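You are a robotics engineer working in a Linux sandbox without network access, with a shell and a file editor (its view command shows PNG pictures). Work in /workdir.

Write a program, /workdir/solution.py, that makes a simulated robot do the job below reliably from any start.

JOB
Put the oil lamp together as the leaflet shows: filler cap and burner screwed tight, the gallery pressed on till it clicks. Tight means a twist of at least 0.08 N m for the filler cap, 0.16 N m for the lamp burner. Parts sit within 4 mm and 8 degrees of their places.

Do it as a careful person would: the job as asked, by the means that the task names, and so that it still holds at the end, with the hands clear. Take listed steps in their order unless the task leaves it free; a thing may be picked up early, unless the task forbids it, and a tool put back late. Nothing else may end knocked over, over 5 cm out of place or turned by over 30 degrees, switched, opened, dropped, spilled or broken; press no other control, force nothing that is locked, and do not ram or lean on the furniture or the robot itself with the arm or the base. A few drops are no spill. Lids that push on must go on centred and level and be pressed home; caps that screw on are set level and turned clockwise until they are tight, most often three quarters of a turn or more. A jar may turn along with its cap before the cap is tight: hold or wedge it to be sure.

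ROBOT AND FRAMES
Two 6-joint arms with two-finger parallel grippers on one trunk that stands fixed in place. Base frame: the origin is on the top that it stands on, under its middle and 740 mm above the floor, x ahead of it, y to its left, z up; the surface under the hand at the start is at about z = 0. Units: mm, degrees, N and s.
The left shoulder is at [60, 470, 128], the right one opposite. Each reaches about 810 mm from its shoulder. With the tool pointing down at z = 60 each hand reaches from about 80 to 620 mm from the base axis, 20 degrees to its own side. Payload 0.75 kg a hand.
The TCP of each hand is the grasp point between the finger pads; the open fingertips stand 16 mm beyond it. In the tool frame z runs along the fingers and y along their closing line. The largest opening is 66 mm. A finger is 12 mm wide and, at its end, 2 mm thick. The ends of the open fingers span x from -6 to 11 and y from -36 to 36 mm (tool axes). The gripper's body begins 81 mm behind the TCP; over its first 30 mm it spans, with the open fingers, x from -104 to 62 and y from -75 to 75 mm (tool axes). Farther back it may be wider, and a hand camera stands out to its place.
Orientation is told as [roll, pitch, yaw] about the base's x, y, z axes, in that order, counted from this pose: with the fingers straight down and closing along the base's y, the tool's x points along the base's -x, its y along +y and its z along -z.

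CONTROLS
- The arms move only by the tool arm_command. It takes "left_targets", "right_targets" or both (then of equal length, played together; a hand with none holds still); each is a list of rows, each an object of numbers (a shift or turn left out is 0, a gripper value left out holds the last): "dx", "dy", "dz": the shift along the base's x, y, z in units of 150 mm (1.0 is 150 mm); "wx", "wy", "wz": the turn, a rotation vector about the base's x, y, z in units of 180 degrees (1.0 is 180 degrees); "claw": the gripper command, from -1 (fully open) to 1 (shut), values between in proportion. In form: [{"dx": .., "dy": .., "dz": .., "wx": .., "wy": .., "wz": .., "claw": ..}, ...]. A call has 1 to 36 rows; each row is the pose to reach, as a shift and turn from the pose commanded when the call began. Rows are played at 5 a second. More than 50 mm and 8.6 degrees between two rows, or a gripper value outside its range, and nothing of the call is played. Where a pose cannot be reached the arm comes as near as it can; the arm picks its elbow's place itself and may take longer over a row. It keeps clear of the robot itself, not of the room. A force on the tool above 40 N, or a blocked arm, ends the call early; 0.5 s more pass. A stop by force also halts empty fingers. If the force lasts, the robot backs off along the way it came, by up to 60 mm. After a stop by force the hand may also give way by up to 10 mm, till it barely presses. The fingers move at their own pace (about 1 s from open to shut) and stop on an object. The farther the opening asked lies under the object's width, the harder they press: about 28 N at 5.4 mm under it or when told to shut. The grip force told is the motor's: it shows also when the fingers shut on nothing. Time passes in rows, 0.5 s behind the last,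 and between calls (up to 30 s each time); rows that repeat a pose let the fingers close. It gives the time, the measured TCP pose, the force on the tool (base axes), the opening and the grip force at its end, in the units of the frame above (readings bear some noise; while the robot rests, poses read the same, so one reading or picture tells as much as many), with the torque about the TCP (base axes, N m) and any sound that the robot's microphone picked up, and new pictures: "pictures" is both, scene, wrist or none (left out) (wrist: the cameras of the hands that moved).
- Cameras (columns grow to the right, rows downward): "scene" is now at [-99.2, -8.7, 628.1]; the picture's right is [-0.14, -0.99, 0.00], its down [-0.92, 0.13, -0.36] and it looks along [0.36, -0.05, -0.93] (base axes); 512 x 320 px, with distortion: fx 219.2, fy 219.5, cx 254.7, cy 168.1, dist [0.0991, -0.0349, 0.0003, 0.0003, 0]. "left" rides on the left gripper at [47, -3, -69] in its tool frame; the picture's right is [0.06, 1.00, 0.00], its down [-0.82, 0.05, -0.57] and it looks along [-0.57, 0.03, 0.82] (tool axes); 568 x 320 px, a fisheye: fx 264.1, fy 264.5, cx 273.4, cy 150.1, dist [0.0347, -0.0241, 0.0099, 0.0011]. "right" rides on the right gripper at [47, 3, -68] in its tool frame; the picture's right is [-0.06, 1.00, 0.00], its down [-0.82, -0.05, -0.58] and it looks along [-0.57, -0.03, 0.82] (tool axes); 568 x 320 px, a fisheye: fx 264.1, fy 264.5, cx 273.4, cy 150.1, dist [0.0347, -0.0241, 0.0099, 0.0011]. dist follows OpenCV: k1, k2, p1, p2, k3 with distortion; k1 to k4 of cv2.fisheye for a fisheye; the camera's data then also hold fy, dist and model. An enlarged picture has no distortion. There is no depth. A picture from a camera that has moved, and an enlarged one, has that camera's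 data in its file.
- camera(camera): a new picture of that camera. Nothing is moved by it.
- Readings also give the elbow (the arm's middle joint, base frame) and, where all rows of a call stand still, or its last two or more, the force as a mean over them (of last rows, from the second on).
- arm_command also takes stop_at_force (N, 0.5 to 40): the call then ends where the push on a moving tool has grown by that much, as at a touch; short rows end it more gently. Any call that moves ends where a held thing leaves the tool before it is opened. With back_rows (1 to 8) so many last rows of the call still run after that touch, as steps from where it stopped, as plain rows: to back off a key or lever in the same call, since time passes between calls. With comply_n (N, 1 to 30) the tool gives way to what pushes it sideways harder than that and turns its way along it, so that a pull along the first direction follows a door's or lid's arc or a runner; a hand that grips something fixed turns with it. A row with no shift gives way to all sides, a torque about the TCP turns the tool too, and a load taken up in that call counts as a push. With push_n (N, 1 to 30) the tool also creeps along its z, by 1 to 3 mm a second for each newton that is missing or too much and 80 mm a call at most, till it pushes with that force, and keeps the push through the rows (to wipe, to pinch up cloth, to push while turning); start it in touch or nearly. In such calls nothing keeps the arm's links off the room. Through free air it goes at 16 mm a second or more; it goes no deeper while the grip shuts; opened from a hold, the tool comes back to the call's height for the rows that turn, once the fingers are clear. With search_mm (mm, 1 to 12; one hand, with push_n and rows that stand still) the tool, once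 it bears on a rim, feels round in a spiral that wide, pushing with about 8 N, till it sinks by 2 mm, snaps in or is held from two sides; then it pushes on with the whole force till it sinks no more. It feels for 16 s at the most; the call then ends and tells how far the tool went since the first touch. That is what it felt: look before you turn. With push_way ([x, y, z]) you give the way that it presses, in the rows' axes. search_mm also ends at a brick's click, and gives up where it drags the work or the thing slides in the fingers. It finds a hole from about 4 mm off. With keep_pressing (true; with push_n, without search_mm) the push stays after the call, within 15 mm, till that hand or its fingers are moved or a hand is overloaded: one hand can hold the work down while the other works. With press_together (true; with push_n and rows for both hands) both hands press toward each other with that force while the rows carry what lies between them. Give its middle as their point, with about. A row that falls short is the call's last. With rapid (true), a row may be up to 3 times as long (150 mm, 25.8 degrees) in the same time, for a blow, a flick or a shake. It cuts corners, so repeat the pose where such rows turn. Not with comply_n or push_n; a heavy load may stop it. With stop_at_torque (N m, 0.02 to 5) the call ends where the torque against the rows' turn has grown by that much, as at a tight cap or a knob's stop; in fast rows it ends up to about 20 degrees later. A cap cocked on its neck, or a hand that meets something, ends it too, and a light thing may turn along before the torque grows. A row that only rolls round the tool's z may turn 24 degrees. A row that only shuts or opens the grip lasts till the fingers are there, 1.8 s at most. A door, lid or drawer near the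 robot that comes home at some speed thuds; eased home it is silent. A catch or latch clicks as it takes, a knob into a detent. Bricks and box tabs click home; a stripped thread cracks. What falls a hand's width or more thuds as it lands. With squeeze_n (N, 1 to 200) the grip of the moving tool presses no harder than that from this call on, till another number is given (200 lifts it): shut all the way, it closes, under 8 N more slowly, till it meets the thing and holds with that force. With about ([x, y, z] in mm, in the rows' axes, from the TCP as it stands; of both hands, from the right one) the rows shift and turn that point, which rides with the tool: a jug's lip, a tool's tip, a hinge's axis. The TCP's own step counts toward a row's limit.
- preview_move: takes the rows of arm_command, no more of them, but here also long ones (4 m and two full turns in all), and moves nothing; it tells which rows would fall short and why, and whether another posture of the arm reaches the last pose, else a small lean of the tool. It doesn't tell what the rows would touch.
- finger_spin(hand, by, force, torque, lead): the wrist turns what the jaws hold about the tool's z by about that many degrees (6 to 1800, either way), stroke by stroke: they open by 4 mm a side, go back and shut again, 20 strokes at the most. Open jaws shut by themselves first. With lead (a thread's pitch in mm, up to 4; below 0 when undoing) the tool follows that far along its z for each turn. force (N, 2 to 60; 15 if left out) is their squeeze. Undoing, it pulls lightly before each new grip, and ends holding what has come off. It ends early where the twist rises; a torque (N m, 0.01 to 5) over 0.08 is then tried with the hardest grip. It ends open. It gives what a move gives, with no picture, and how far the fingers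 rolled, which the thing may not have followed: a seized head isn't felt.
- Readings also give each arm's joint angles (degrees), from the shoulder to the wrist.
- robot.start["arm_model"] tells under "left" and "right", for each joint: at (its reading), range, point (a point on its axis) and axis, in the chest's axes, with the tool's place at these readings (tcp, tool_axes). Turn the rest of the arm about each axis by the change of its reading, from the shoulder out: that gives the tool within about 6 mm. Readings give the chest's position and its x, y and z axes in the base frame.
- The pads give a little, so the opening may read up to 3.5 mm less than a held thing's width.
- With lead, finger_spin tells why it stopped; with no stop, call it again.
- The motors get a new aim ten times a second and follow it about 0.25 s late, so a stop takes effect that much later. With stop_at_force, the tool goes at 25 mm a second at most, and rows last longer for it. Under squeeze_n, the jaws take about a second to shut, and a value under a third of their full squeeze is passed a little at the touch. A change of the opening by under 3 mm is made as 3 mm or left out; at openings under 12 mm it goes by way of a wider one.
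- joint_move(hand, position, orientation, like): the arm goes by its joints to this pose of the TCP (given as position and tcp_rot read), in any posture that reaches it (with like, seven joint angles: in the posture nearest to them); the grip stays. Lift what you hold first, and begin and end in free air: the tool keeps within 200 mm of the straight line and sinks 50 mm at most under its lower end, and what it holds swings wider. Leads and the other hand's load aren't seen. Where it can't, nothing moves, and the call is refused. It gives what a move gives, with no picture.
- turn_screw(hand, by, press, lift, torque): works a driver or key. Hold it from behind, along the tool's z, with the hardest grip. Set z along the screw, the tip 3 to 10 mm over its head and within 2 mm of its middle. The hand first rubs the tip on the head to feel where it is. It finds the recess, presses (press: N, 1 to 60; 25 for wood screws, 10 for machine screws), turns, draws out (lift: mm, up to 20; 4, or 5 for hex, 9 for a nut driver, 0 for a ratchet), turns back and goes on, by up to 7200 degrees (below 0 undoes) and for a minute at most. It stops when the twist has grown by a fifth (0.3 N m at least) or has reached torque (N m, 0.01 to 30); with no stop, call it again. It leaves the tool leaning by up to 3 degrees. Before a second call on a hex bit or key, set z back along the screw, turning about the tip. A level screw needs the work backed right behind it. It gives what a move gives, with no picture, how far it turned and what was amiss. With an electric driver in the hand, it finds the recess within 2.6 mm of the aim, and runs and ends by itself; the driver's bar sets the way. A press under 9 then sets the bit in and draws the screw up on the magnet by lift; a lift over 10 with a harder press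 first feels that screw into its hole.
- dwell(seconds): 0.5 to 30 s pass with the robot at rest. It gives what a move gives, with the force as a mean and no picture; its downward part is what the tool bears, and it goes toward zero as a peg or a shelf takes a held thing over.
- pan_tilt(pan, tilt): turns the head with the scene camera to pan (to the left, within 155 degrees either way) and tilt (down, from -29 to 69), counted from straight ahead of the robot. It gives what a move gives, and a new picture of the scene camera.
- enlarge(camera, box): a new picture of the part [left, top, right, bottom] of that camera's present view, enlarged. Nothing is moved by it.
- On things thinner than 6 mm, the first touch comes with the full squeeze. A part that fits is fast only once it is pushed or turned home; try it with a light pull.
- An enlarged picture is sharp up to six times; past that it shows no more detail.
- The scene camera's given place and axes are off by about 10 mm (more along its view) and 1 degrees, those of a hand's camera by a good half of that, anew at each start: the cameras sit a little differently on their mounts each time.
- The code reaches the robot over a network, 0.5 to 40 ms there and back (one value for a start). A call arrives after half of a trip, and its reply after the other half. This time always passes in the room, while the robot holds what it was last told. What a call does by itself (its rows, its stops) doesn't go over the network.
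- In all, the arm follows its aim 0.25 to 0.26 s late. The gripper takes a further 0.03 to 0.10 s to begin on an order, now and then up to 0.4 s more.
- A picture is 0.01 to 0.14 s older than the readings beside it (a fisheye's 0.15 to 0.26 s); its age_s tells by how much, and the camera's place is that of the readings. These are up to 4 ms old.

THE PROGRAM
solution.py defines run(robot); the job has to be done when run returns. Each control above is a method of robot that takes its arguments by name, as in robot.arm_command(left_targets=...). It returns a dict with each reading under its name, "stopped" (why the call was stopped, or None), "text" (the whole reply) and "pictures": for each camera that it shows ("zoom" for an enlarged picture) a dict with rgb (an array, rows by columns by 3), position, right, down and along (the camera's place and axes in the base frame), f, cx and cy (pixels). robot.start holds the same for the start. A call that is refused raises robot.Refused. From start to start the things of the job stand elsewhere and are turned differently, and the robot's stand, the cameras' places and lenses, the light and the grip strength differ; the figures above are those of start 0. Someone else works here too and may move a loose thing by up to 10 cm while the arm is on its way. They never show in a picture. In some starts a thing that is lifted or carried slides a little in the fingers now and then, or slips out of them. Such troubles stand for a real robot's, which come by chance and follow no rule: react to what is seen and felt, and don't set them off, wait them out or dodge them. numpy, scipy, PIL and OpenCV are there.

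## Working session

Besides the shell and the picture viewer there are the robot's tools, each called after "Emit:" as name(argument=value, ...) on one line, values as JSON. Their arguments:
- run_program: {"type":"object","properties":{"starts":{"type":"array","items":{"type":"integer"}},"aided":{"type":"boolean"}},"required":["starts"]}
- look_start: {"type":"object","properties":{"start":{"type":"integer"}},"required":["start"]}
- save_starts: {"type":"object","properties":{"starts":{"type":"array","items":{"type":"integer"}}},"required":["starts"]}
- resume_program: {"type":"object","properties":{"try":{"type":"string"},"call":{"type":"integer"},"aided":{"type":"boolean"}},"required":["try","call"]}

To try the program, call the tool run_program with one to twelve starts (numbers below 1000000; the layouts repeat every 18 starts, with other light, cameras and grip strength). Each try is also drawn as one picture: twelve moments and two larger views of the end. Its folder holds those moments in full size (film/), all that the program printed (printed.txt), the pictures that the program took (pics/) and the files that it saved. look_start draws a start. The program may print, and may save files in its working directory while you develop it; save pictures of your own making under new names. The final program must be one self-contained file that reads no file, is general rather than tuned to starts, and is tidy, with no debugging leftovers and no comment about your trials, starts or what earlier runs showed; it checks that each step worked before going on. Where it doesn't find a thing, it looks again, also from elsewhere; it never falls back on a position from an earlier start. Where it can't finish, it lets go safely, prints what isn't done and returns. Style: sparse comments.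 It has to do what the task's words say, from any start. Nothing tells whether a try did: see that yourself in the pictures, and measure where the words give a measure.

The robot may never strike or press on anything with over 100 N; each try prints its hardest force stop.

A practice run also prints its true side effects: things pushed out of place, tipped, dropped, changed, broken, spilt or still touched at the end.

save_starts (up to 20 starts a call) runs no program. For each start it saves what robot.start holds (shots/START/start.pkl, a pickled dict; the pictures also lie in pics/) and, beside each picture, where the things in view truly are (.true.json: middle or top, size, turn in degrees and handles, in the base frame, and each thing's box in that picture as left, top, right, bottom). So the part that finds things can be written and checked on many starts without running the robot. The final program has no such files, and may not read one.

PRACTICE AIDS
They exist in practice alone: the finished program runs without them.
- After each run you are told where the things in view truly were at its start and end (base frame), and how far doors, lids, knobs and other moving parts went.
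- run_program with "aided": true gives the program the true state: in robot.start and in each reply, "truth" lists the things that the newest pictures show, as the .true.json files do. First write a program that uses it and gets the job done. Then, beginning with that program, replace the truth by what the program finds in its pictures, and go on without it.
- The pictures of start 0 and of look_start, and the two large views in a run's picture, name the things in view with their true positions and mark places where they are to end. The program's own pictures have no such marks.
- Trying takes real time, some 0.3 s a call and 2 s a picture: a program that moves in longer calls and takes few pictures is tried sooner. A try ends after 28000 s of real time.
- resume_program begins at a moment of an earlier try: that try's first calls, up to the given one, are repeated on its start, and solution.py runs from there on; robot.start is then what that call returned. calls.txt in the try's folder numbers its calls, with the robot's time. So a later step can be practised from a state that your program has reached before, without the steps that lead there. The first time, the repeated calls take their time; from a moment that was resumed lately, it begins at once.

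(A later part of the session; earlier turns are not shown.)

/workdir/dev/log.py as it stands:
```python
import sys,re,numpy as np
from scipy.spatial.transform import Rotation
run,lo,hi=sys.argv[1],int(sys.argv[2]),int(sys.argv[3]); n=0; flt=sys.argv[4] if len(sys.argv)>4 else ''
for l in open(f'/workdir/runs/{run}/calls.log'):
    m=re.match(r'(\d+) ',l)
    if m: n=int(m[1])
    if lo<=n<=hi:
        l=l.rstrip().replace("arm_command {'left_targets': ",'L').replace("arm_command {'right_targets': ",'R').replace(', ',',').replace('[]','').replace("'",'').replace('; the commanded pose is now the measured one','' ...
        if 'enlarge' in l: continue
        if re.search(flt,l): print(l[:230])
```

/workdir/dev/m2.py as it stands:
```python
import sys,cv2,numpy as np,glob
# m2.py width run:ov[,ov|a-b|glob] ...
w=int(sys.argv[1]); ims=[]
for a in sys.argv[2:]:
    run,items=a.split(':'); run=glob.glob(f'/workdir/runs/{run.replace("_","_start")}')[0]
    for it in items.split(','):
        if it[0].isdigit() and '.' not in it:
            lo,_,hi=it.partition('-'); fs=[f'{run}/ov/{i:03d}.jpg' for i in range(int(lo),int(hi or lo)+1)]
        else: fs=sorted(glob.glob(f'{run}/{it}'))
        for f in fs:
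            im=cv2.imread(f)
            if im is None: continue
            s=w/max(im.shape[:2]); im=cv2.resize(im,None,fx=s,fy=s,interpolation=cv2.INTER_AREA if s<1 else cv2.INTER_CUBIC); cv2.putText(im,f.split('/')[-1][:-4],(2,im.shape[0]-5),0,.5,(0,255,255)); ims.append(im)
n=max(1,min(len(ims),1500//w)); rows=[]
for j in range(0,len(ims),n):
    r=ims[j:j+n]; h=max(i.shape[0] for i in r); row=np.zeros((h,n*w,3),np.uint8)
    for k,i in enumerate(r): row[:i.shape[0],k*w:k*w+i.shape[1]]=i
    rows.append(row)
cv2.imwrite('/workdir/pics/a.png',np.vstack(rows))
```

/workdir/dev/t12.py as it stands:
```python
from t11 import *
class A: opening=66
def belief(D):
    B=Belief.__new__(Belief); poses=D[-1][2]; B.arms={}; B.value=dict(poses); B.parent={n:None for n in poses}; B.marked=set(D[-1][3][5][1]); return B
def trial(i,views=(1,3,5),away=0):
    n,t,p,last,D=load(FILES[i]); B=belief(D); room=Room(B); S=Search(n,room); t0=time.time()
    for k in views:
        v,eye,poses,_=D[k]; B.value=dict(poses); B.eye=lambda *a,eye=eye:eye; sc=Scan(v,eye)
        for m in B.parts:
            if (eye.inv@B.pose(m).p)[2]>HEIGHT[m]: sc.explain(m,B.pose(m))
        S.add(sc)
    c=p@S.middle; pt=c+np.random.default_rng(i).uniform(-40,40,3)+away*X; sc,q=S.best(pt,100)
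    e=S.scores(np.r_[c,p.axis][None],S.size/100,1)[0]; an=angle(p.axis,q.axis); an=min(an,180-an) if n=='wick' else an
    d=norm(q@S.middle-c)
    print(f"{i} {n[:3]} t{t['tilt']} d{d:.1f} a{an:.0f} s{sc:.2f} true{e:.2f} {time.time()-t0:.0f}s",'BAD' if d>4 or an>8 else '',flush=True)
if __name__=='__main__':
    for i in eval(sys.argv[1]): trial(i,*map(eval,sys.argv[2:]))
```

```bash
cd /workdir && cat src/40_belief.py
```

```text
# ---------------------------------------------------------------- what is where

PLAY = np.array([0.04, 0.06, 0.06, 0.12, 0.12, 0.15])


def twist_columns(points, axes):
    return np.c_[np.cross(points, axes), axes].T * np.pi / 180


def spread(pose, pivot, shifts, turns):
    """Covariance of a pose that may shift, and turn about a pivot, by these deviations."""
    G = np.eye(6)
    G[:3, 3:] = np.radians(np.cross(np.eye(3), pose.p - pivot).T)
    return G @ np.diag(np.square(np.r_[shifts, turns])) @ G.T


class Belief:
    """A Kalman filter over the errors of arms and cameras and the poses of the parts, fed by picture edges."""

    def __init__(self, link, arms):
        self.arms = arms
        self.value, self.parent, self.slot = {}, {}, {}
        self.P = np.zeros((0, 0))
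        self.mount, self.posture, self.last_seen = {}, {}, {}
        self.marked, self.ignored = set(), set()
        self.put("head", Pose(), [10, 10, 20, 1.2, 1.2, 1.2])
        for name, arm in arms.items():
            self.mount[name] = arm.pose.inv @ camera_pose(link.robot.start["pictures"][name])
            self.posture[name] = arm.q
            self.put(name + " base", Pose(arm.shoulder), [10, 5, 3, 0.3, 0.3, 0.1])
            self.put(name + " joints", np.zeros(6), [0.5, 0.6, 0.6, 2, 2.5, 3])
            self.put(name + " play", np.zeros(6), PLAY)
            self.put(name + " eye", self.mount[name], [5, 5, 10, 0.6, 0.6, 0.6])
        self.rng = np.random.default_rng(0)

    def put(self, name, value, sigma, parent=None):
        """Start an estimate afresh; sigma is six deviations or a covariance."""
        if name not in self.slot:
            self.slot[name] = slice(len(self.P), len(self.P) + 6)
            self.P = np.pad(self.P, (0, 6))
        s = self.slot[name]
        self.P[s, :] = self.P[:, s] = 0
        self.P[s, s] = np.diag(np.square(sigma)) if np.ndim(sigma) == 1 else sigma
        self.value[name], self.parent[name] = value, parent

    def doubt(self, name, sigma):
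        s = self.slot[name]
        self.P[s, s] += np.diag(np.square(sigma)) if np.ndim(sigma) == 1 else sigma

    def forget(self, name):
        self.last_seen[name] = self.pose(name) @ (Z * HEIGHT[name] / 2) * [1, 1, 0]
        self.marked.discard(name)
        del self.value[name]

    @property
    def parts(self):
        return [name for name in SHAPES if name in self.value]

    def holder(self, name):
        while name is not None and name not in self.arms:
            name = self.parent[name]
        return name

    def on_lamp(self, name):
        return name == "stand" or (self.parent.get(name) in SHAPES and self.on_lamp(self.parent[name]))

    def error(self, hand):
        return self.value[hand + " joints"] + self.value[hand + " play"]

    def pose(self, name):
        """Pose of a part or of a hand's tool in the base frame."""
        if name in self.arms:
            return self.value[name + " base"] @ forward(SIDES[name], self.posture[name] + self.error(name))
        parent = self.parent[name]
        return self.value[name] if parent is None else self.pose(parent) @ self.value[name]

    def joints(self, hand, p, R):
        """The readings at which a tool truly has these poses."""
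        base = self.value[hand + " base"].inv
        return inverse(SIDES[hand], base @ p, base.R @ R) - self.error(hand)

    def follow(self, hand, q):
        """Take new joint readings; the play in the joints changes as they turn."""
        kept = np.exp(-np.abs(q - self.posture[hand]).max() / 25)
        s = self.slot[hand + " play"]
        self.value[hand + " play"] = self.value[hand + " play"] * kept
        self.P[s, :] *= kept
        self.P[:, s] *= kept
        self.doubt(hand + " play", PLAY * np.sqrt(1 - kept ** 2))
        self.posture[hand] = q

    def eye(self, camera, given=None):
        return given @ self.value["head"] if camera == "scene" else self.pose(camera) @ self.value[camera + " eye"]

    def block_twists(self, name, frame):
        G = np.zeros((6, len(self.P)))
        origin = frame @ self.value[name].p
        G[:, self.slot[name]] = np.c_[np.r_[frame.R, np.zeros((3, 3))], twist_columns(origin, frame.R.T)]
        return G

    def twists(self, name):
        """How a part or tool moves in the base frame with each number of the state."""
        if name in self.arms:
            base = self.value[name + " base"]
            _, _, points, axes = links(SIDES[name], self.posture[name] + self.error(name))
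            G = self.block_twists(name + " base", Pose())
            for block in (" joints", " play"):
                G[:, self.slot[name + block]] = twist_columns(base @ points, axes @ base.R.T)
            return G
        parent = self.parent[name]
        if parent is None:
            return self.block_twists(name, Pose())
        return self.twists(parent) + self.block_twists(name, self.pose(parent))

    def eye_twists(self, view):
        if view.camera == "scene":
            return self.block_twists("head", view.given)
        return self.twists(view.camera) + self.block_twists(view.camera + " eye", self.pose(view.camera))

    def apply(self, values, step):
        self.value = {name: v.nudged(step[self.slot[name]]) if isinstance(v, Pose) else v + step[self.slot[name]]
                      for name, v in values.items()}

    def hidden(self, points, eye, own):
        hidden = np.zeros(len(points), bool)
        for name in self.parts:
            pose = self.pose(name)
            middle = pose @ (Z * HEIGHT[name] / 2)
            near = (np.linalg.norm(np.cross(unit(eye - points), middle - points), axis=1)
                    < np.hypot(RADIUS[name], HEIGHT[name] / 2) + 2) & ~hidden
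            if near.any() and (name == own or own not in self.arms):
                local = pose.inv
                for shape in SHAPES[name]:
                    hidden[near] |= shape.hides(local @ points[near], local @ eye)
        for hand, arm in self.arms.items():
            if own != hand:
                local = self.pose(hand).inv
                hidden |= behind_fingers(local @ points, local @ eye, arm.opening)
        return hidden

    def outline(self, view, name, spacing=5.0):
        """Visible edge points and tangents of a part, or of a hand's fingers, in its own frame."""
        eye, pose = self.eye(view.camera, view.given), self.pose(name)
        middle = eye.inv @ (pose @ (Z * HEIGHT.get(name, 0) / 2))
        reach = np.hypot(RADIUS.get(name, 50), HEIGHT.get(name, 50) / 2)
        if middle[2] < 25 or not view.inside(view.pixels(middle), -1.5 * reach * view.f / middle[2]):
            return np.zeros((0, 3)), np.zeros((0, 3))
        shapes = [finger_edges(self.arms[name].opening)] if name in self.arms else SHAPES[name]
        shapes = shapes + [MARKS[name]] if name in self.marked else shapes
        step = max(spacing * middle[2] / view.f, reach / 25)
        P, T, out, _ = (np.concatenate(x) for x in zip(*[s.edges(pose.inv @ eye.p, step) for s in shapes]))
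        seen = (eye.inv @ pose) @ P
        keep = (seen[:, 2] > 20) & view.inside(view.pixels(seen))
        keep[keep] = ~self.hidden(pose @ (P + 0.2 * out)[keep], eye.p, name)
        return P[keep], T[keep]

    def project(self, view, name, P, T):
        """Pixels, edge normals, scale, and how the pixels move with a twist of the part."""
        eye, pose = self.eye(view.camera, view.given), self.pose(name)
        world = pose @ P
        Q = eye.inv @ world
        pixels, scale = view.pixels(Q), view.f / Q[:, 2]
        D = (np.eye(3)[:2] - (Q[:, :2] / Q[:, 2:])[:, :, None] * Z) * scale[:, None, None] @ eye.R.T
        along = unit(np.einsum("nij,nj->ni", D, T @ pose.R.T))
        return pixels, np.c_[along[:, 1], -along[:, 0]], scale, np.concatenate([D, np.cross(world[:, None], D)], 2)

    def spot(self, view, name, pose):
        """Start a part's estimate where a picture shows it, tied to the errors of that camera."""
        middle, lying = Z * HEIGHT[name] / 2, abs(pose.axis[2]) < 0.99
        self.put(name, pose, spread(pose, pose @ middle, [60, 60, 0.01 + lying], 0.01 + lying * np.array([1, 1, 6])))
        _, _, (scale,), (D,) = self.project(view, name, middle[None], X[None])
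        J, pixels = D @ (self.twists(name) - self.eye_twists(view)), max(2, scale * (6 if name == "chimney" else 1))
        self.P -= self.P @ J.T @ np.linalg.solve(J @ self.P @ J.T + pixels ** 2 * np.eye(2), J @ self.P)

    def search(self, view, names):
        """Move the estimates, within their doubt, to where the outlines best follow the picture's edges."""
        pixels, normals, moves, weights = [], [], [], []
        for name in names:
            P, T = self.outline(view, name)
            if len(P) >= 8:
                pick = np.linspace(0, len(P) - 1, min(len(P), max(50, 260 // len(names)))).astype(int)
                u, n, _, D = self.project(view, name, P[pick], T[pick])
                pixels.append(u)
                normals.append(n)
                moves.append(D @ (self.twists(name) - self.eye_twists(view)))
                weights.append(np.full(len(u), min(len(P), 150) ** 0.5 / len(u)))
        if not pixels:
            return np.zeros(len(self.P))
        pixels, normals, moves, weights = map(np.concatenate, (pixels, normals, moves, weights))
        spread, basis = np.linalg.eigh(self.P)
        root = basis * np.sqrt(np.maximum(spread, 0))
        U, size, V = np.linalg.svd(moves.reshape(-1, len(self.P)) @ root, full_matrices=False)
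        shift = size / np.sqrt(len(pixels))
        k = int((shift > 0.7).sum())
        if k == 0:
            return np.zeros(len(self.P))
        modes, shift = U[:, :k] * size[:k], shift[:k]
        crowd = self.rng.normal(size=(int(np.clip(40 * shift[0], 150, 1500)), k)) * 1.3
        crowd[0] = 0
        for blur in np.geomspace(np.clip(shift[0] / 4, 1.5, 4), 1.2, 7):
            at = pixels + (crowd @ modes.T).reshape(len(crowd), -1, 2)
            fit = view.alignment(at, normals, blur) @ weights
            best = crowd[np.argsort(0.025 * (crowd ** 2).sum(1) - fit * np.sqrt(blur))[:20]]
            jitter = self.rng.normal(size=(300, k)) * np.minimum(1.2 * blur / shift, 0.6)
            crowd = np.vstack([best, np.repeat(best, 15, 0) + jitter * self.rng.uniform(0.3, 1.5, (300, 1))])
        return root @ V[:k].T @ best[0]

    def fit(self, view, names, prior, step):
        """Refine a step from the prior. Returns it, the information gained and each part's share of found edges."""
        info, support = np.zeros_like(self.P), {}
        for reach, sigmas in ((7, (3, 2, 1.4)), (4, (1.2, 0.8, 0.7))):
            self.apply(prior, step)
            found = {}
            for name in names:
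                P, T = self.outline(view, name)
                if len(P) >= 8:
                    u, n, scale, _ = self.project(view, name, P, T)
                    loose = np.maximum(1, scale / 4)
                    found[name] = (P, T, u, n, loose, *view.edges_across(u, n, int(reach * loose.mean())))
            for sigma in sigmas:
                info, pull, support = np.zeros_like(self.P), np.zeros(len(self.P)), {}
                for name, (P, T, u0, n, loose, offsets, strengths) in found.items():
                    u, _, scale, D = self.project(view, name, P, T)
                    gaps = offsets - ((u - u0) * n).sum(1)[:, None]
                    odds = strengths * np.exp(-0.5 * (gaps / (sigma * loose)[:, None]) ** 2)
                    gap, odds = gaps[np.arange(len(P)), odds.argmax(1)], odds.max(1)
                    w = odds / (odds + 0.15) / (0.4 ** 2 + (0.15 * scale) ** 2) * min(1, 30 / len(P))
                    J = np.einsum("ni,nij->nj", n, D) @ (self.twists(name) - self.eye_twists(view))
                    info += J.T @ (J * w[:, None])
                    pull += J.T @ (w * (gap + J @ step))
                    support[name] = (float(np.minimum(1, 2 * odds).mean()), len(P))
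                step = self.P @ np.linalg.solve(np.eye(len(self.P)) + info @ self.P, pull)
                self.apply(prior, step)
        return step, info, support

    def find_mark(self, view, name):
        """Turn a part's estimate about its axis till its filler neck or its spokes fit the picture."""
        eye, pose, scores = self.eye(view.camera, view.given), self.pose(name), []
        turns = np.arange(0, 360 if name == "font" else 120, 1.5)
        for turn in turns:
            spun = about(2, turn)
            P, T, _, _ = MARKS[name].edges((pose.inv @ eye.p) @ spun, 2.0)
            u, n, _, _ = self.project(view, name, P @ spun.T, T @ spun.T)
            scores.append(view.alignment(u[None], n, 1.5).mean())
        scores = np.array(scores)
        best = turns[scores.argmax()]
        rival = scores[np.abs(wrap((turns - best) * 240 / len(turns))) > 25].max()
        if scores.max() > max(0.15, 1.5 * rival):
            self.value[name] = self.value[name] @ Pose(R=about(2, best))
            self.doubt(name, np.r_[0, 0, 0, 1.5 * np.abs(self.value[name].axis)])
            self.marked.add(name)
        return scores.max(), rival

    def observe(self, view, names, least=0.4):
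        """Update from a picture. Returns the share of edges found for each part that was in view."""
        for hand, arm in self.arms.items():
            self.follow(hand, arm.joints_at(view.given @ self.mount[hand].inv) if hand == view.camera else arm.q)
        prior, names = dict(self.value), [name for name in names if name not in self.ignored]
        step, info, support = self.fit(view, names, prior, self.search(view, names))
        shares = {name: share for name, (share, _) in support.items()}
        good = [name for name in support if shares[name] >= least]
        if good and len(good) < len(support):
            step, info, support = self.fit(view, good, prior, step)
            shares.update({name: share for name, (share, _) in support.items()})
        if good:
            self.P = np.linalg.solve(np.eye(len(self.P)) + self.P @ info, self.P)
            self.P = (self.P + self.P.T) / 2
        else:
            self.value = prior
        return shares
```

```bash
cd /workdir && sed -n 60,206p src/20_arm.py
```

```text
def slack(q):
    """Degrees left to the nearest joint limit."""
    return np.nan_to_num(np.minimum(q - LIMITS[:, 0], LIMITS[:, 1] - q).min(-1), nan=-99.0)


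class Arm:
    """Plays joint paths as rows, leading each joint by its sag and its friction."""

    def __init__(self, link, name):
        self.link, self.name, self.side = link, name, SIDES[name]
        model = link.state["arm_model"][name]
        self.shoulder = np.array(link.state["chest position"]) + model["point"][1]
        self.load = 0.0
        self.aim = forward(self.side, self.q + self.give(self.q)[0])

    def reading(self, key):
        return np.array(self.link.state[f"{self.name}_{key}"], float)

    @property
    def opening(self):
        return float(self.reading("opening"))

    @property
    def pose(self):
        R = Rotation.from_euler("xyz", self.reading("tcp_rot"), degrees=True).as_matrix()
        return Pose(self.reading("position"), R @ DOWN)

    @property
    def q(self):
        return self.joints_at(self.pose)

    @property
    def lead(self):
        q = self.q
        return wrap(np.nan_to_num(inverse(self.side, self.aim.p, self.aim.R) - q - self.give(q)[0]))

    def joints_at(self, pose):
        coarse = np.delete(self.reading("joint angles"), 2)
        fine = inverse(self.side, pose.p - self.shoulder, pose.R)
        return fine if np.all(np.abs(fine - coarse) < 3) else coarse

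    def give(self, q):
        """Sag and half the friction band of each joint, in degrees."""
        tcp, _, points, axes = links(self.side, q)
        out = np.cross(axes[1], Z)
        elbow, wrist, tip = points[2] @ out, points[3] @ out, tcp @ out
        weight = 0.0098 * self.load
        at_elbow = 0.0115 * (wrist - elbow) + 0.003 * (tip - wrist) + weight * (tip - elbow)
        at_shoulder = at_elbow + (0.0188 + weight) * elbow
        sag = np.array([0, -0.2 * at_shoulder, -0.12 * at_elbow, 0, 0, 0])
        return sag, np.array([0.12, 0.38 + 0.09 * abs(at_shoulder), 0.35, 0.18, 0.22, 0.17])

    def play(self, path, hold=2, opening=None, touching=False, **options):
        """Follow joint angles, one set a row. Returns why it stopped, if it did."""
        before = last = self.q
        band = self.give(before)[1]
        lead, way, aims = np.clip(self.lead, -band, band), np.zeros(6), []
        for q in path:
            sag, band = self.give(q)
            moving = np.abs(q - last) > 0.04
            way = np.where(moving, np.sign(q - last), way)
            last = np.where(moving, q, last)
            lead = np.where(way != 0, way * band, lead)
            aims.append(q + sag + lead)
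        poses = self.spaced([self.aim] + [forward(self.side, a) for a in aims])
        poses += poses[-1:] * hold
        while len(poses) > 1:
            n = 36 if max(norm(poses[0].offset_to(p)[3:]) for p in poses[:37]) < 170 else 18
            stopped = self.send([poses[0].offset_to(p) for p in poses[1:n + 1]], opening, **options)
            if stopped:
                return stopped
            poses = poses[n:]
        if not touching:
            sag, band = self.give(self.q)
            slid = (way != 0) & ((np.abs(self.q - before) > 0.25) | (np.abs(self.q - path[-1]) < 0.05))
            self.aim = forward(self.side, self.q + sag + np.where(slid, way * band, np.clip(self.lead, -band, band)))
        return None

    @staticmethod
    def spaced(poses):
        out = poses[:1]
        for a, b in zip(poses, poses[1:]):
            d = a.offset_to(b)
            n = int(max(norm(d[:3]) / 49, norm(d[3:]) / 8.4)) + 1
            out += [a.nudged(d * (i + 1) / n) for i in range(n)]
        return out

    def send(self, steps, opening=None, **options):
        rows = [dict(zip(("dx", "dy", "dz", "wx", "wy", "wz"), map(float, np.r_[d[:3] / 150, d[3:] / 180])))
                for d in steps]
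        if opening is not None:
            for row in rows:
                row["claw"] = float(np.clip(1 - 2 * opening / FULL_OPEN, -1, 1))
        reply = self.link.call("arm_command", **{f"{self.name}_targets": rows}, **options)
        if not reply["stopped"] and "out of reach" in reply["text"]:
            self.aim = forward(self.side, self.q + self.give(self.q)[0])
            return f"the {self.name} arm fell short"
        self.aim = forward(self.side, self.q) if reply["stopped"] else self.aim.nudged(steps[-1])
        return reply["stopped"]

    def settle(self, opening=None, press=0.0, **options):
        """Take the lead off the joints, so that they do not creep on; press is how far down to aim instead."""
        aim = forward(self.side, self.q + self.give(self.q)[0]).shifted(-press * Z)
        poses = self.spaced([self.aim, aim])[1:] + [aim] * (opening is not None)
        return self.send([self.aim.offset_to(pose) for pose in poses], opening, **options)

    def roll(self, degrees, step, sink=0.0, **options):
        """Turn about the tool's own axis alone; positive is clockwise seen from behind."""
        n = int(np.ceil(abs(degrees) / step))
        whole = np.r_[sink * self.aim.axis, degrees * self.aim.axis]
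        return self.send([whole * (i + 1) / n for i in range(n)], **options)

    def paced(self, path, speed=40.0):
        """Resample a dense joint path into rows that start and end gently."""
        path = np.vstack([self.q, path])
        tcp, R = links(self.side, path)[:2]
        cos = (np.einsum("nij,nij->n", R[1:], R[:-1]) - 1) / 2
        cost = np.maximum.reduce([np.linalg.norm(np.diff(tcp, axis=0), axis=1) / speed,
                                  np.degrees(np.arccos(np.clip(cos, -1, 1))) / min(8.0, speed / 3),
                                  np.abs(np.diff(path, axis=0)).max(1) / 12])
        s = np.r_[0, np.cumsum(cost + 1e-9)]
        n = int(np.ceil(s[-1])) + (2 if s[-1] > 0.5 else 0)
        pace = np.minimum(1, 0.35 * np.minimum(np.arange(n) + 1, n - np.arange(n)))
        at = np.cumsum(pace) / pace.sum() * s[-1]
        return np.stack([np.interp(at, s, column) for column in path.T], 1)


class Trouble(Exception):
    """A step did not go as it should."""


class Link:
    """The robot, its latest readings and what it has heard."""

    def __init__(self, robot):
        self.robot = robot
        self.state = dict(robot.start)
        self.heard = ""

    def call(self, control, **arguments):
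        try:
            reply = getattr(self.robot, control)(**arguments)
        except self.robot.Refused as refusal:
            raise Trouble(f"{control} was refused: {refusal}") from None
        self.state.update({k: v for k, v in reply.items() if k != "pictures"})
        self.heard += "".join(line for line in reply["text"].splitlines() if line.startswith("heard"))
        return reply
```

```bash
cd /workdir && python3 dev/log.py 048_start21 485 535 '^#|ov' | cut -c1-170; python3 dev/log.py 048_start21 978 1004 '^#|ov' | cut -c1-170;  python3 dev/log.py 048_start28 990 1015 '^#|ov' | cut -c1-170; echo; python3 dev/log.py 048_start23 651 760 '^#|ov' | cut -c1-170
```

```text
   ov113 left f601 fon78 bur79 rin92
# joint ring left [ 0.9 -0.6  0.3] truth [234.0,67.0,96.0] t0 [90.0,102.0] est [242.9  60.4  95.6]
   ov114 right f1188 fon66 bur72 rin77
   ov115 right f1188 fon64 bur75 rin77
# joint ring right [ 0.4 -0.3  0.4] truth [234.0,67.0,96.0] t0 [90.0,102.0] est [243.   60.4  95.9]
   ov116 left f427 sta89 fon82 bur80 rin91
# mounted ring truth [234.0,67.0,96.0] t0 [90.0,102.0] est [242.7  61.   96.2]
# mount wick
# grasp wick right 20
   ov117 right f981 wic96
   ov118 right f744 wic12
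   ov119 right f744 wic18
# recover 119 rn self.take(name,plan) |            ~~~~~~~~~^^^^^^^^^^^^ |   File "/workdir/dev/lib.py",line 1963,in take |     self.grasp(name,plan) |     ~~~~~~~~~~^^^^
   ov120 right f599 chi42 sha86
   ov121 right f582 chi77 sha81
   ov122 right f1394 wic87 sha100
# examine wick [ 485.7 -118.4   11.1] 46.98035629779305 True
# grasp wick right 10
   ov123 right f1004 wic96
   ov124 right f768 wic97
# recover 124 Traceback (most recent call last): |   File "/workdir/dev/lib.py",line 2440,in persist |     return step() |   File "/workdir/dev/lib.py",line 2453,in step 
# grasp chimney left 44
   ov198 left f753 sta93 fon65 chi50
   ov199 left f753 sta94 fon71 chi47
   ov200 left f663 chi40
   ov201 left f663 chi37
# recover 201 self.take(name,plan) |            ~~~~~~~~~^^^^^^^^^^^^ |   File "/workdir/dev/lib.py",line 1963,in take |     self.grasp(name,plan) |     ~~~~~~~~~~^^^^^^^
   ov202 left f400 sta92 fon76 bur77 rin91 wic100 gal94
   ov203 left f398 sta96 fon71 bur94 rin82 wic78 spr89 gal88 sha80
   ov204 left f992 sta93 fon60 rin97 chi61
# examine chimney [109.1 109.4  25.1] 109.08862117902929 True
# grasp chimney left 50
# grasp shade right 60
   ov196 right f407 sta79 fon78 bur89 rin64 wic100 spr72 gal70 chi39 sha65
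   ov197 right f407 sta82 fon80 bur89 rin63 wic100 spr72 gal72 chi45 sha65
   ov198 right f264 fon13 rin72 wic79 spr65 gal56 chi82 sha45
   ov199 right f264 fon13 rin71 wic83 spr66 gal51 chi83 sha46
# recover 199 n self.take(name,plan) |            ~~~~~~~~~^^^^^^^^^^^^ |   File "/workdir/dev/lib.py",line 1963,in take |     self.grasp(name,plan) |     ~~~~~~~~~~^^^^^
   ov200 right f364 sta84 fon45 rin95
   ov201 right f416 sta86 fon63 rin82
   ov202 right f885 sha79
# examine shade [ 329.9 -205.7   44. ] 103.12017505449505 True
# grasp shade right 60

# recover 137 Traceback (most recent call last): |   File "/workdir/dev/lib.py",line 2440,in persist |     return step() |   File "/workdir/dev/lib.py",line 2453,in step 
   ov138 left f526 sta91 fon55 rin86
   ov139 left f522 sta97 fon69
   ov140 left f1456 sta95 fon55 spr29
   ov141 left f589 sta95 fon65 rin97
# examine spreader [256.   62.2   9.5] 48.82319048408107 False
   ov142 right f463 sta89 fon70 bur81 rin88 wic80
   ov143 right f403 sta86 fon66 bur71 rin83 wic82 gal76 sha77
   ov144 right f1105 fon93 bur74 rin87 wic87 spr48 gal92 sha100
   ov145 right f458 sta86 fon64 bur81 rin87 wic78
   ov146 right f1572 sta100 rin100 spr47
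   ov147 right f410 sta94 fon69 bur81 rin86 wic76
   ov148 right f1619 fon93 bur87 rin89 wic93 spr48
# examine spreader [317.7 -43.6 100. ] 108.82319048408107 False
   ov149 left f592
   ov150 left f590 sta100
   ov151 left f1533 spr35
   ov152 left f524
   ov153 left f1339 spr18
   ov154 left f593
   ov155 left f1500 spr29
# examine spreader [11.2 51.8  9.5] 48.82319048408107 False
   ov156 right f595
   ov157 right f590
   ov158 right f1543 spr35
   ov159 right f593
   ov160 right f1572 spr35
   ov161 right f522
# examine spreader [  5.8 -47.    9.5] 48.82319048408107 False
   ov162 right f683
   ov163 right f684
   ov164 right f1610 spr30
   ov165 right f766
   ov166 right f1626 spr53
   ov167 right f688
# examine spreader [-46.5  -0.7   9.5] 48.82319048408107 False
   ov168 right f590
   ov169 right f595
   ov170 right f1298 spr23
   ov171 right f590
# examine spreader [-145.  -337.8    9.5] 48.82319048408107 False
   ov172 left f589
   ov173 left f521
   ov174 left f1217 spr35
   ov175 left f592
   ov176 left f1628 spr18
   ov177 left f591
   ov178 left f1630 spr21
# examine spreader [157.7 515.3   9.5] 48.82319048408107 False
   ov179 left f527
   ov180 left f590
   ov181 left f1628 spr15
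   ov182 left f523
   ov183 left f1584 spr18
   ov184 left f591
   ov185 left f1606 spr14
# examine spreader [159.2 429.3   9.5] 48.82319048408107 False
# recover 185 Traceback (most recent call last): |   File "/workdir/dev/lib.py",line 2440,in persist |     return step() |   File "/workdir/dev/lib.py",line 2453,in step 
```

```bash
cd /workdir && sed -n 1,38p src/45_scan.py; sed -n 53,204p src/45_scan.py
```

```text
# ---------------------------------------------------------------- finding things on the table

Find = namedtuple("Find", "score name pose")
BLOCK = [Lathe([(3, 0), (22.6, 0), (22.6, 20), (3, 20)])]
STUFF = {"stand": "iron", "font": "brass", "ring": "brass", "burner": "brass", "gallery": "brass", "cap": "brass",
         "shade": "green", "chimney": "pale", "wick": "pale", "spreader": "pale", "block": "wood"}


def ramp(x, low, high):
    return np.clip((x - low) / (high - low), 0, 1)


def on_level(eye, rays, height):
    """Where a camera's rays come down to this height."""
    rays = rays @ eye.R.T
    return eye.p + rays * (height - eye.p[2]) / np.minimum(rays[..., 2:], -0.1)


def stitch(tiles, f=640.0):
    """One picture from several enlargements of the same view."""
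    low = np.min([-t.centre / t.f for t in tiles], 0)
    size = ((np.max([(t.size - 1 - t.centre) / t.f for t in tiles], 0) - low) * f).astype(int)
    rgb = np.zeros((size[1], size[0], 3), np.uint8)
    for t in tiles:
        M = np.c_[np.eye(2) * f / t.f, -low * f - t.centre * f / t.f]
        cv2.warpAffine(t.rgb, M, tuple(size), rgb, borderMode=cv2.BORDER_TRANSPARENT)
    return View(tiles[0].camera, rgb, tiles[0].given, f, -low * f)


def visible_edges(name, eye, step):
    """Points and tangents of the edges that a lone part shows, in its own frame."""
    P, T, out, _ = (np.concatenate(x) for x in zip(*[shape.edges(eye, step) for shape in SHAPES[name]]))
    seen = ~np.any([shape.hides(P + 0.2 * out, eye) for shape in SHAPES[name]], 0)
    return P[seen], T[seen]


class Scan:
    """Tells the table from what stands on it, and matches the parts' silhouettes against that."""

    def __init__(self, view, eye):
        self.view, self.eye = view, eye
        logs = np.log(cv2.GaussianBlur(view.rgb.astype(np.float32), (0, 0), 0.9) + 8)
        colour = logs @ np.float32([[1 / 3, 1, -1], [1 / 3, 0, 2], [1 / 3, -1, -1]])
        coarse = colour[::8, ::8]
        ground = self.ground(np.dstack(np.meshgrid(*(np.arange(n)[::8] for n in view.size))))
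        bare = (np.abs(ground[..., :2] - [200, 0]) < [350, 400]).all(2) & (coarse[..., 0] > 4.0)
        usual = np.median(coarse[bare] if bare.any() else coarse.reshape(-1, 3), 0)
        for _ in range(2):
            like = (np.abs(coarse - usual) < [0.6, 0.08, 0.07]).all(2, keepdims=True).astype(np.float32)
            sums = cv2.GaussianBlur(np.dstack([(coarse - usual) * like, like]), (0, 0), view.f / 90)
            usual = usual + sums[..., :3] / (sums[..., 3:] + 0.02)
        light, warm, green = np.moveaxis(colour - cv2.resize(usual, tuple(view.size)), 2, 0)
        self.table = ramp(abs(warm), 0.11, 0.05) * ramp(abs(green), 0.14, 0.08) * ramp(light, -1.1, -0.8)
        self.paper, self.hidden = (light > 0.2) & (warm < -0.03), np.zeros(light.shape, bool)
        self.stuff = {"brass": ramp(warm, 0.2, 0.45) * ramp(green, 0.2, 0.3),
                      "wood": ramp(warm, 0.1, 0.2) * ramp(green, 0.42, 0.3) * ramp(light, -0.9, -0.6),
                      "green": ramp(warm, 0, -0.2) * ramp(green, 0.3, 0.6),
                      "iron": ramp(warm, -0.05, -0.15) * ramp(green, 0.3, 0.2) * ramp(light, -0.4, -0.6),
                      "pale": ramp(abs(warm + 0.23), 0.18, 0.12) * ramp(green, 0.25, 0.15) * ramp(light, -0.7, -0.45)}

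    def ground(self, pixels, height=0.0):
        return on_level(self.eye, self.view.rays(pixels), height)

    def pixels(self, points):
        return self.view.pixels(self.eye.inv @ points)

    def silhouette(self, name, pose, border):
        """A part's mask and the pixel of its top left corner."""
        circle = np.array([heading(a) for a in range(0, 361, 18)])
        rings = [self.pixels(pose @ (s.a[:, :1, None] * circle + s.a[:, 1:, None] * Z)) for s in SHAPES.get(name, BLOCK)]
        quads = np.concatenate([np.stack([a[:, :-1], a[:, 1:], b[:, 1:], b[:, :-1]], 2).reshape(-1, 4, 2)
                                for a in rings for b in [np.roll(a, -1, 0)]]).clip(-400, self.view.size + 400)
        corner = quads.min((0, 1)).astype(int) - border
        mask = np.zeros((quads.max((0, 1)).astype(int) + border + 2 - corner)[::-1], np.uint8)
        for quad in np.round((quads - corner) * 8).astype(np.int32):
            cv2.fillConvexPoly(mask, quad, 1, shift=3)
        return mask, corner

    @staticmethod
    def patch(image, corner, shape):
        """A cut from a map, with zeros where it reaches past the picture."""
        return cv2.warpAffine(image, np.c_[np.eye(2), -corner], tuple(shape[::-1]), flags=cv2.INTER_NEAREST)

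    def match(self, name, pose, reach):
        """Slide a silhouette by up to reach pixels to where it has its stuff inside and table round it."""
        mask, corner = self.silhouette(name, pose, 7)
        core = cv2.erode(mask, np.ones((2, 2), np.uint8))
        band = cv2.dilate(mask, np.ones((11, 11), np.uint8)) - cv2.dilate(mask, np.ones((3, 3), np.uint8))
        stuff, table = (self.patch(m, corner - reach, np.add(mask.shape, 2 * reach))
                        for m in (self.stuff[STUFF[name]], self.table))
        share, inside, outside = (
            cv2.matchTemplate(image, np.float32(weights / max(weights.sum(), 1)), cv2.TM_CCORR)
            for image, weights in ((stuff, core), (table, core), (0.4 + 0.6 * table - 0.4 * stuff, band)))
        _, score, _, at = cv2.minMaxLoc((outside - inside) * ramp(share, 0.1, 0.45))
        middle = pose @ (Z * HEIGHT.get(name, 20) / 2)
        moved = self.ground(self.pixels(middle) + at - reach, middle[2])
        return Find(score, name, pose.shifted(moved - middle))

    def edge_score(self, name, pose):
        if name not in SHAPES:
            return 0.8
        P, T = visible_edges(name, pose.inv @ self.eye.p, RADIUS[name] / 6)
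        u = self.pixels(pose @ P)
        t = unit(self.pixels(pose @ (P + 0.1 * T)) - u)
        shifts = np.mgrid[-2:3, -2:3].reshape(2, -1).T[:, None]
        return float(self.view.alignment(u + shifts, t[:, ::-1] * [1, -1], 0.7).mean(1).max())

    def top_misfit(self, name, pose):
        """The wick and the spreader look alike, but only the wick has a dark bore."""
        if name not in ("wick", "spreader"):
            return 0.0
        solid = float(sample(self.stuff["pale"], self.pixels(pose @ (Z * HEIGHT[name])) + np.mgrid[-1:2, -1:2].T).mean())
        return 0.6 * (solid if name == "wick" else 1 - solid)

    def seeds(self, name):
        """Pixels at which a patch of the part's stuff and size stands out from the table."""
        size = max(2.0, 0.25 * min(RADIUS.get(name, 23), 50) * self.view.f / max(self.eye.p[2], 80))
        stuff, table = (cv2.resize(m, None, fx=0.5, fy=0.5, interpolation=cv2.INTER_AREA)
                        for m in (self.stuff[STUFF[name]], self.table))
        peaks = cv2.GaussianBlur(stuff, (0, 0), 1.3 * size) * cv2.GaussianBlur(table, (0, 0), 3.5 * size) ** 2
        at = np.argwhere((peaks == cv2.dilate(peaks, np.ones((int(size) * 4 + 1,) * 2))) & (peaks > 0.02))
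        at = 2.0 * at[np.argsort(-peaks[tuple(at.T)]), ::-1]
        return at[(np.abs(self.ground(at)[:, :2] - [280, 0]) < [520, 560]).all(1)][:12]

    def candidates(self, name):
        def spun(pose, yaw):
            return pose.turned(about(2, yaw), pose @ (Z * HEIGHT.get(name, 20) / 2))

        found = []
        for seed in self.seeds(name):
            for rest in rests(name) if name == "burner" else [Pose()]:
                middle, lying = rest @ (Z * HEIGHT.get(name, 20) / 2), abs(rest.axis[2]) < 0.99
                spot = self.ground(seed, middle[2])
                reach = int(0.7 * max(RADIUS.get(name, 23), middle[2]) * self.view.f / norm(spot - self.eye.p)) + 6
                find = max((self.match(name, spun(rest.shifted(spot - middle), yaw), reach)
                            for yaw in (range(0, 360, 20) if lying else [0])), key=lambda f: f.score)
                if find.score > 0.3:
                    for _ in range(2):
                        find = self.match(name, find.pose, reach // 3)
                    find = max((self.match(name, spun(find.pose, yaw), 5)
                                for yaw in (range(-12, 13, 4) if lying else [0])), key=lambda f: f.score)
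                    detail = self.edge_score(name, find.pose) - self.top_misfit(name, find.pose)
                    found.append(find._replace(score=find.score + detail + 0.25 * (name == "chimney")))
        return found

    def explain(self, name, pose):
        """Take a known thing out of the maps."""
        mask, corner = self.silhouette(name, pose, 4)
        self.blank(self.patch(cv2.dilate(mask, np.ones((3, 3), np.uint8)), -corner, self.table.shape) > 0)

    def blank(self, where):
        self.table[where] = 0.5
        for stuff in self.stuff.values():
            stuff[where] = 0

    def find(self, names):
        """Poses for as many of these things as can be told apart; the sure ones are settled first."""
        found = {}
        for least in (1.7, 1.0):
            pool = [find for name in names if name not in found for find in self.candidates(name)]
            for find in sorted(pool, key=lambda f: -f.score):
                if find.name not in found and find.score > least and self.match(find.name, find.pose, 0).score > 0.3:
                    found[find.name] = find
                    self.explain(find.name, find.pose)
        return found

    def bare_share(self, name, pose):
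        """How much of a part's silhouette shows bare table."""
        mask, corner = self.silhouette(name, pose, 2)
        core = cv2.erode(mask, np.ones((3, 3), np.uint8))
        return float((self.patch(self.table, corner, mask.shape) * core).sum() / max(core.sum(), 1))

    def leaflet(self):
        """Pixels along the leaflet's foot, if it shows; it is taken out of the maps."""
        rows, columns = np.nonzero(self.paper)
        ahead = np.zeros(self.paper.shape, np.uint8)
        ahead[rows, columns] = (np.abs(self.ground(np.c_[columns, rows])[:, :2] - [900, 250]) < [650, 600]).all(1)
        ahead = cv2.morphologyEx(ahead, cv2.MORPH_CLOSE, np.ones((5, 5), np.uint8))
        blobs = cv2.findContours(ahead, cv2.RETR_EXTERNAL, cv2.CHAIN_APPROX_NONE)[0]
        sheet = np.zeros_like(ahead)
        cv2.drawContours(sheet, sorted(blobs, key=cv2.contourArea)[-1:], -1, 1, -1)
        sheet = cv2.morphologyEx(sheet, cv2.MORPH_OPEN, np.ones((45, 45), np.uint8))
        columns = np.flatnonzero(sheet.any(0))
        if len(columns) < 100:
            return None
        rows = len(sheet) - sheet[::-1, columns].argmax(0)
        self.blank(cv2.dilate(sheet, np.ones((5, 5), np.uint8)) > 0)
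        return np.c_[columns, rows][rows > np.percentile(rows, 75) - 20]
```

```bash
cd /workdir && grep -n "DROP spreader" runs/048_start23/printed.txt runs/048_start26/printed.txt; python3 dev/log.py 048_start23 860 900 '^#|ov' | cut -c1-170 | tail -14; python3 dev/log.py 048_start26 1265 1302 '^#|ov' | cut -c1-150; python3 dev/m2.py 370 048_23:138-141,142,143,144 048_26:275-279; ls runs/048_start23/pics | wc -l; ls runs/048_start23/pics | sed -n '1,5p'
```

```text
runs/048_start23/printed.txt:11:DROP spreader d25 z157 -> r117 t79 z[-10.0, 23.0] [651]
runs/048_start26/printed.txt:23:DROP spreader d26 z151 -> r86 t79 z[-9.0, 23.0] [1265]
   ov236 left f1461 sta97 fon52 spr27
   ov237 left f594 sta95 fon66 rin95
# examine spreader [256.2  63.1   9.5] 48.82319048408107 False
   ov238 right f463 sta87 fon67 bur82 rin88 wic79
   ov239 right f460 sta89 fon63 bur75 rin84 wic83 gal77 sha80
   ov240 right f1576 fon83 bur85 rin94 wic85 spr57 gal98 sha100
   ov241 right f460 sta88 fon68 bur83 rin86 wic81
   ov242 right f1574 sta100 rin100 spr66
   ov243 right f463 sta89 fon67 bur78 rin85 wic80 gal79
   ov244 right f1438 sta88 fon85 rin97 spr85
# examine spreader [317.5 -42.8 100. ] 108.82319048408107 True
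# grasp spreader left 54
   ov245 left f1268 sta100 spr61
   ov246 left f1268 sta100 spr86
# recover 272 Traceback (most recent call last): |   File "/workdir/dev/lib.py",line 2440,in persist |     return step() |   File "/workdir/dev/lib.py
   ov273 right f590
   ov274 right f593
   ov275 right f1628 spr31
   ov276 right f598
# examine spreader [-126.6 -217.7    9.5] 48.82319048408107 False
   ov277 left f466 sta92 fon73 bur85 rin91 wic88 gal84 chi66
   ov278 left f410 sta90 fon78 bur85 rin90 wic90 chi77 sha90
   ov279 left f1356 fon100 rin94
   ov280 left f402 sta91 fon72 bur82 rin89 wic92 chi81 sha73
   ov281 left f1233 fon91 bur93 rin94 wic89
   ov282 left f408 sta90 fon72 bur86 rin90 wic89 gal83
   ov283 left f1375 fon92 bur88 rin94 wic92 spr79
# examine spreader [282.5  82.  100. ] 108.82319048408107 False
   ov284 left f596
   ov285 left f586
   ov286 left f1409 spr60
# examine spreader [ 3.5 49.3  9.5] 48.82319048408107 True
# recover 286 Traceback (most recent call last): |   File "/workdir/dev/lib.py",line 2440,in persist |     return step() |   File "/workdir/dev/lib.py
746
000_left.json
000_left.png
000_right.json
000_right.png
000_scene.json
```

View /workdir/pics/a.png

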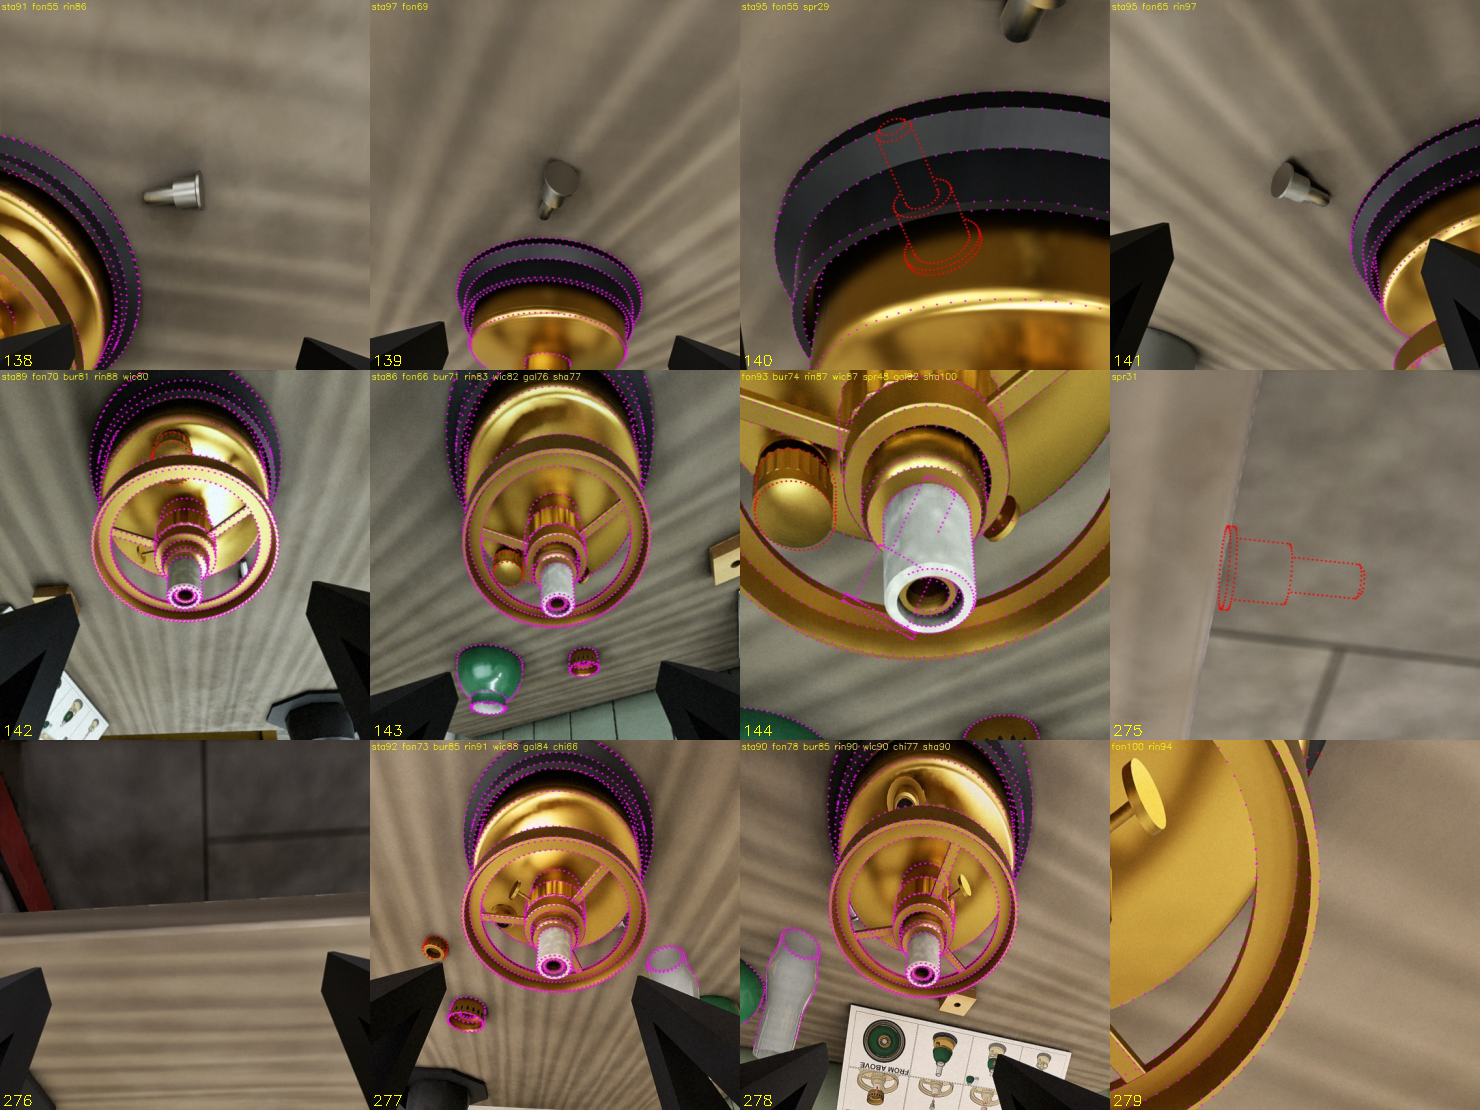

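```bash
cd /workdir && cat dev/off.py dev/t11.py dev/t13.py | cut -c1-260; sed -n 95,159p src/30_vision.py
```

```text
import sys; sys.path.insert(0,'/workdir/dev')
from harness import *
class L: pass
def load(run,i):
    o,names,value,parent,slot,P,posture,mount,state=pickle.load(open(f'/workdir/runs/{run}/ov/{i:03d}.pkl','rb'))
    link=L(); link.state=state
    B=Belief.__new__(Belief); B.arms={h:Arm(link,h) for h in SIDES}; B.value,B.parent,B.slot,B.P,B.posture,B.mount=value,parent,slot,P,posture,mount; B.rng=np.random.default_rng(0); B.mount,B.marked,B.ignored=(*mount,set())[:3] if isinstance(mount,tuple) else 
    v=View(o.camera,o.rgb,o.given,o.f,o.centre)
    return B,v,names
def tri(rays):
    A=sum(np.eye(3)-np.outer(d,d) for o,d in rays); b=sum((np.eye(3)-np.outer(d,d))@o for o,d in rays); p=np.linalg.solve(A,b)
    return p,[round(norm(np.cross(p-o,d)),2) for o,d in rays]
def ck(path,Base):
    c=make(Base); s=c.__new__(c); d,n,T=pickle.load(open('/workdir/runs/'+path,'rb')); s.__dict__.update(d); return s
import sys; sys.path.insert(0,'/workdir/dev')
from lib import *
import glob,pickle,time
np.set_printoptions(precision=2,suppress=True,linewidth=200)
def load(f):
    n,t,c,p,last,data=pickle.load(open(f,'rb')); out=[]
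    for o,eye,poses,*rest in data: out.append((View(o.camera,o.rgb,o.given,o.f,o.centre),eye,poses,rest))
    return n,t,p,last,out
FILES=sorted(glob.glob('/workdir/runs/047_*/drop*.pkl'),key=lambda f:(list(SHAPES).index(f.split('_')[-1][:-4]),f))
if __name__=='__main__':
    ims=[]
    for f in FILES:
        n,t,p,last,D=load(f)
        v,eye=D[min(2,len(D)-1)][:2]; im=v.rgb.copy(); P,_=visible_edges(n,p.inv@eye.p,RADIUS[n]/8)
        for u in v.pixels(eye.inv@(p@P)): cv2.circle(im,tuple(int(x) for x in u),2,(255,0,255),-1)
        im=cv2.resize(im,(150,150),interpolation=cv2.INTER_AREA); cv2.putText(im,f"{len(ims)} {f.split('start')[1][:2]} t{t['tilt']} n{len(D)}",(1,12),0,.42,(255,255,0)); ims.append(im)
    ims+=[0*ims[0]]*(-len(ims)%10)
    cv2.imwrite('/workdir/pics/a.png',np.vstack([np.hstack(ims[i:i+10]) for i in range(0,len(ims),10)])[...,::-1])
from t12 import *
def trial(i):
    n,t,p,last,D=load(FILES[i]); out=[]
    for views,absent in (((1,3),0),((1,3),1)):
        B=belief(D); room=Room(B); S=Search(n,room)
        for k in views:
            v,eye,poses,_=D[k]; B.value=dict(poses); B.eye=lambda *a,eye=eye:eye; sc=Scan(v,eye)
            for m in B.parts:
                if (eye.inv@B.pose(m).p)[2]>HEIGHT[m]: sc.explain(m,B.pose(m))
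            if absent:
                mask,corner=sc.silhouette(n,p,12); sc.hidden|=sc.patch(cv2.dilate(mask,np.ones((15,15),np.uint8)),-corner,sc.table.shape)>0; sc.blank(sc.hidden)
            S.add(sc)
        c=p@S.middle; sc,q=S.best(c+np.random.default_rng(i).uniform(-40,40,3),100); an=angle(p.axis,q.axis); an=min(an,180-an) if n=='wick' else an
        out.append(f'{sc:.2f}'+(' BAD' if not absent and (norm(q@S.middle-c)>4 or an>8) else ''))
    print(i,n[:3],*out,flush=True)
for i in eval(sys.argv[1]): trial(i)

class View:
    """An undistorted picture and the camera's place as the robot reads it."""

    def __init__(self, camera, rgb, given, f, centre):
        self.camera, self.rgb, self.given = camera, np.ascontiguousarray(rgb), given
        self.f, self.centre = f, centre
        self.size = np.array(self.rgb.shape[1::-1])
        smooth = cv2.GaussianBlur(self.rgb.astype(np.float32), (0, 0), 0.8)
        self.tint = smooth / (smooth.mean(2, keepdims=True) + 15)
        self.layers = np.dstack([np.sqrt(smooth.mean(2) + 10) * 22, (self.tint[..., 0] - self.tint[..., 2]) * 130,
                                 (self.tint[..., 1] * 2 - self.tint[..., 0] - self.tint[..., 2]) * 70])
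        self._grain, self._blurred = None, {}

    def pixels(self, points):
        return points[..., :2] / np.maximum(points[..., 2:], 1e-3) * self.f + self.centre

    def rays(self, pixels):
        pixels = np.asarray(pixels, float)
        return np.concatenate([(pixels - self.centre) / self.f, np.ones(pixels.shape[:-1] + (1,))], -1)

    def inside(self, pixels, border=3):
        return ((pixels > border) & (pixels < self.size - 1 - border)).all(-1)

    def edges_across(self, pixels, normals, reach):
        """Offsets and strengths of the clearest edges along each normal."""
        d = np.arange(-reach - 1, reach + 1.01, 0.5)
        line = pixels[:, None] + d[:, None] * normals[:, None]
        sideways = np.c_[-normals[:, 1], normals[:, 0]][:, None]
        values = sum(sample(self.layers, line + s * sideways) for s in (-1.5, 0, 1.5)) / 3
        g = np.linalg.norm(values[:, 2:] - values[:, :-2], axis=2)
        low, mid, high = g[:, :-2], g[:, 1:-1], g[:, 2:]
        offset = d[2:-2] + 0.25 * (low - high) / np.minimum(low - 2 * mid + high, -1e-6)
        peak = np.where((mid >= low) & (mid > high), mid, 0)
        best = np.argsort(-peak, 1)[:, :6]
        peak, offset = np.take_along_axis(peak, best, 1), np.take_along_axis(offset, best, 1)
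        return np.where(peak > 0, offset, 0), peak ** 2 / (peak ** 2 + 16)

    def grain(self, blur):
        """Direction of the edges near each pixel, as a vector of twice their angle."""
        if self._grain is None:
            gx, gy = (cv2.Sobel(self.layers, -1, i, 1 - i) / 8 for i in (1, 0))
            xx, xy, yy = gx * gx, gx * gy, gy * gy
            self._grain = 0
            for part in (slice(0, 1), slice(1, 3)):
                a, b, c = (m[..., part].sum(2) for m in (xx, xy, yy))
                self._grain = self._grain + np.dstack([a - c, 2 * b]) / (a + c + 20)[..., None]
        if blur not in self._blurred:
            self._blurred = {blur: cv2.GaussianBlur(self._grain, (0, 0), blur)}
        return self._blurred[blur]

    def alignment(self, pixels, normals, blur):
        """How well the picture's edges at these pixels lie across these normals, from -1 to 1."""
        x, y = np.moveaxis(normals, -1, 0)
        return (sample(self.grain(blur), pixels, cv2.BORDER_CONSTANT) * np.stack([x * x - y * y, 2 * x * y], -1)).sum(-1)


def camera_pose(data):
    U, _, V = np.linalg.svd(np.array([data["right"], data["down"], data["along"]], float).T)
    return Pose(data["position"], U @ V)


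def sample(image, pixels, border=cv2.BORDER_REPLICATE):
    pixels = np.asarray(pixels, np.float32)
    return cv2.remap(image, pixels[..., 0], pixels[..., 1], cv2.INTER_LINEAR, borderMode=border)
```

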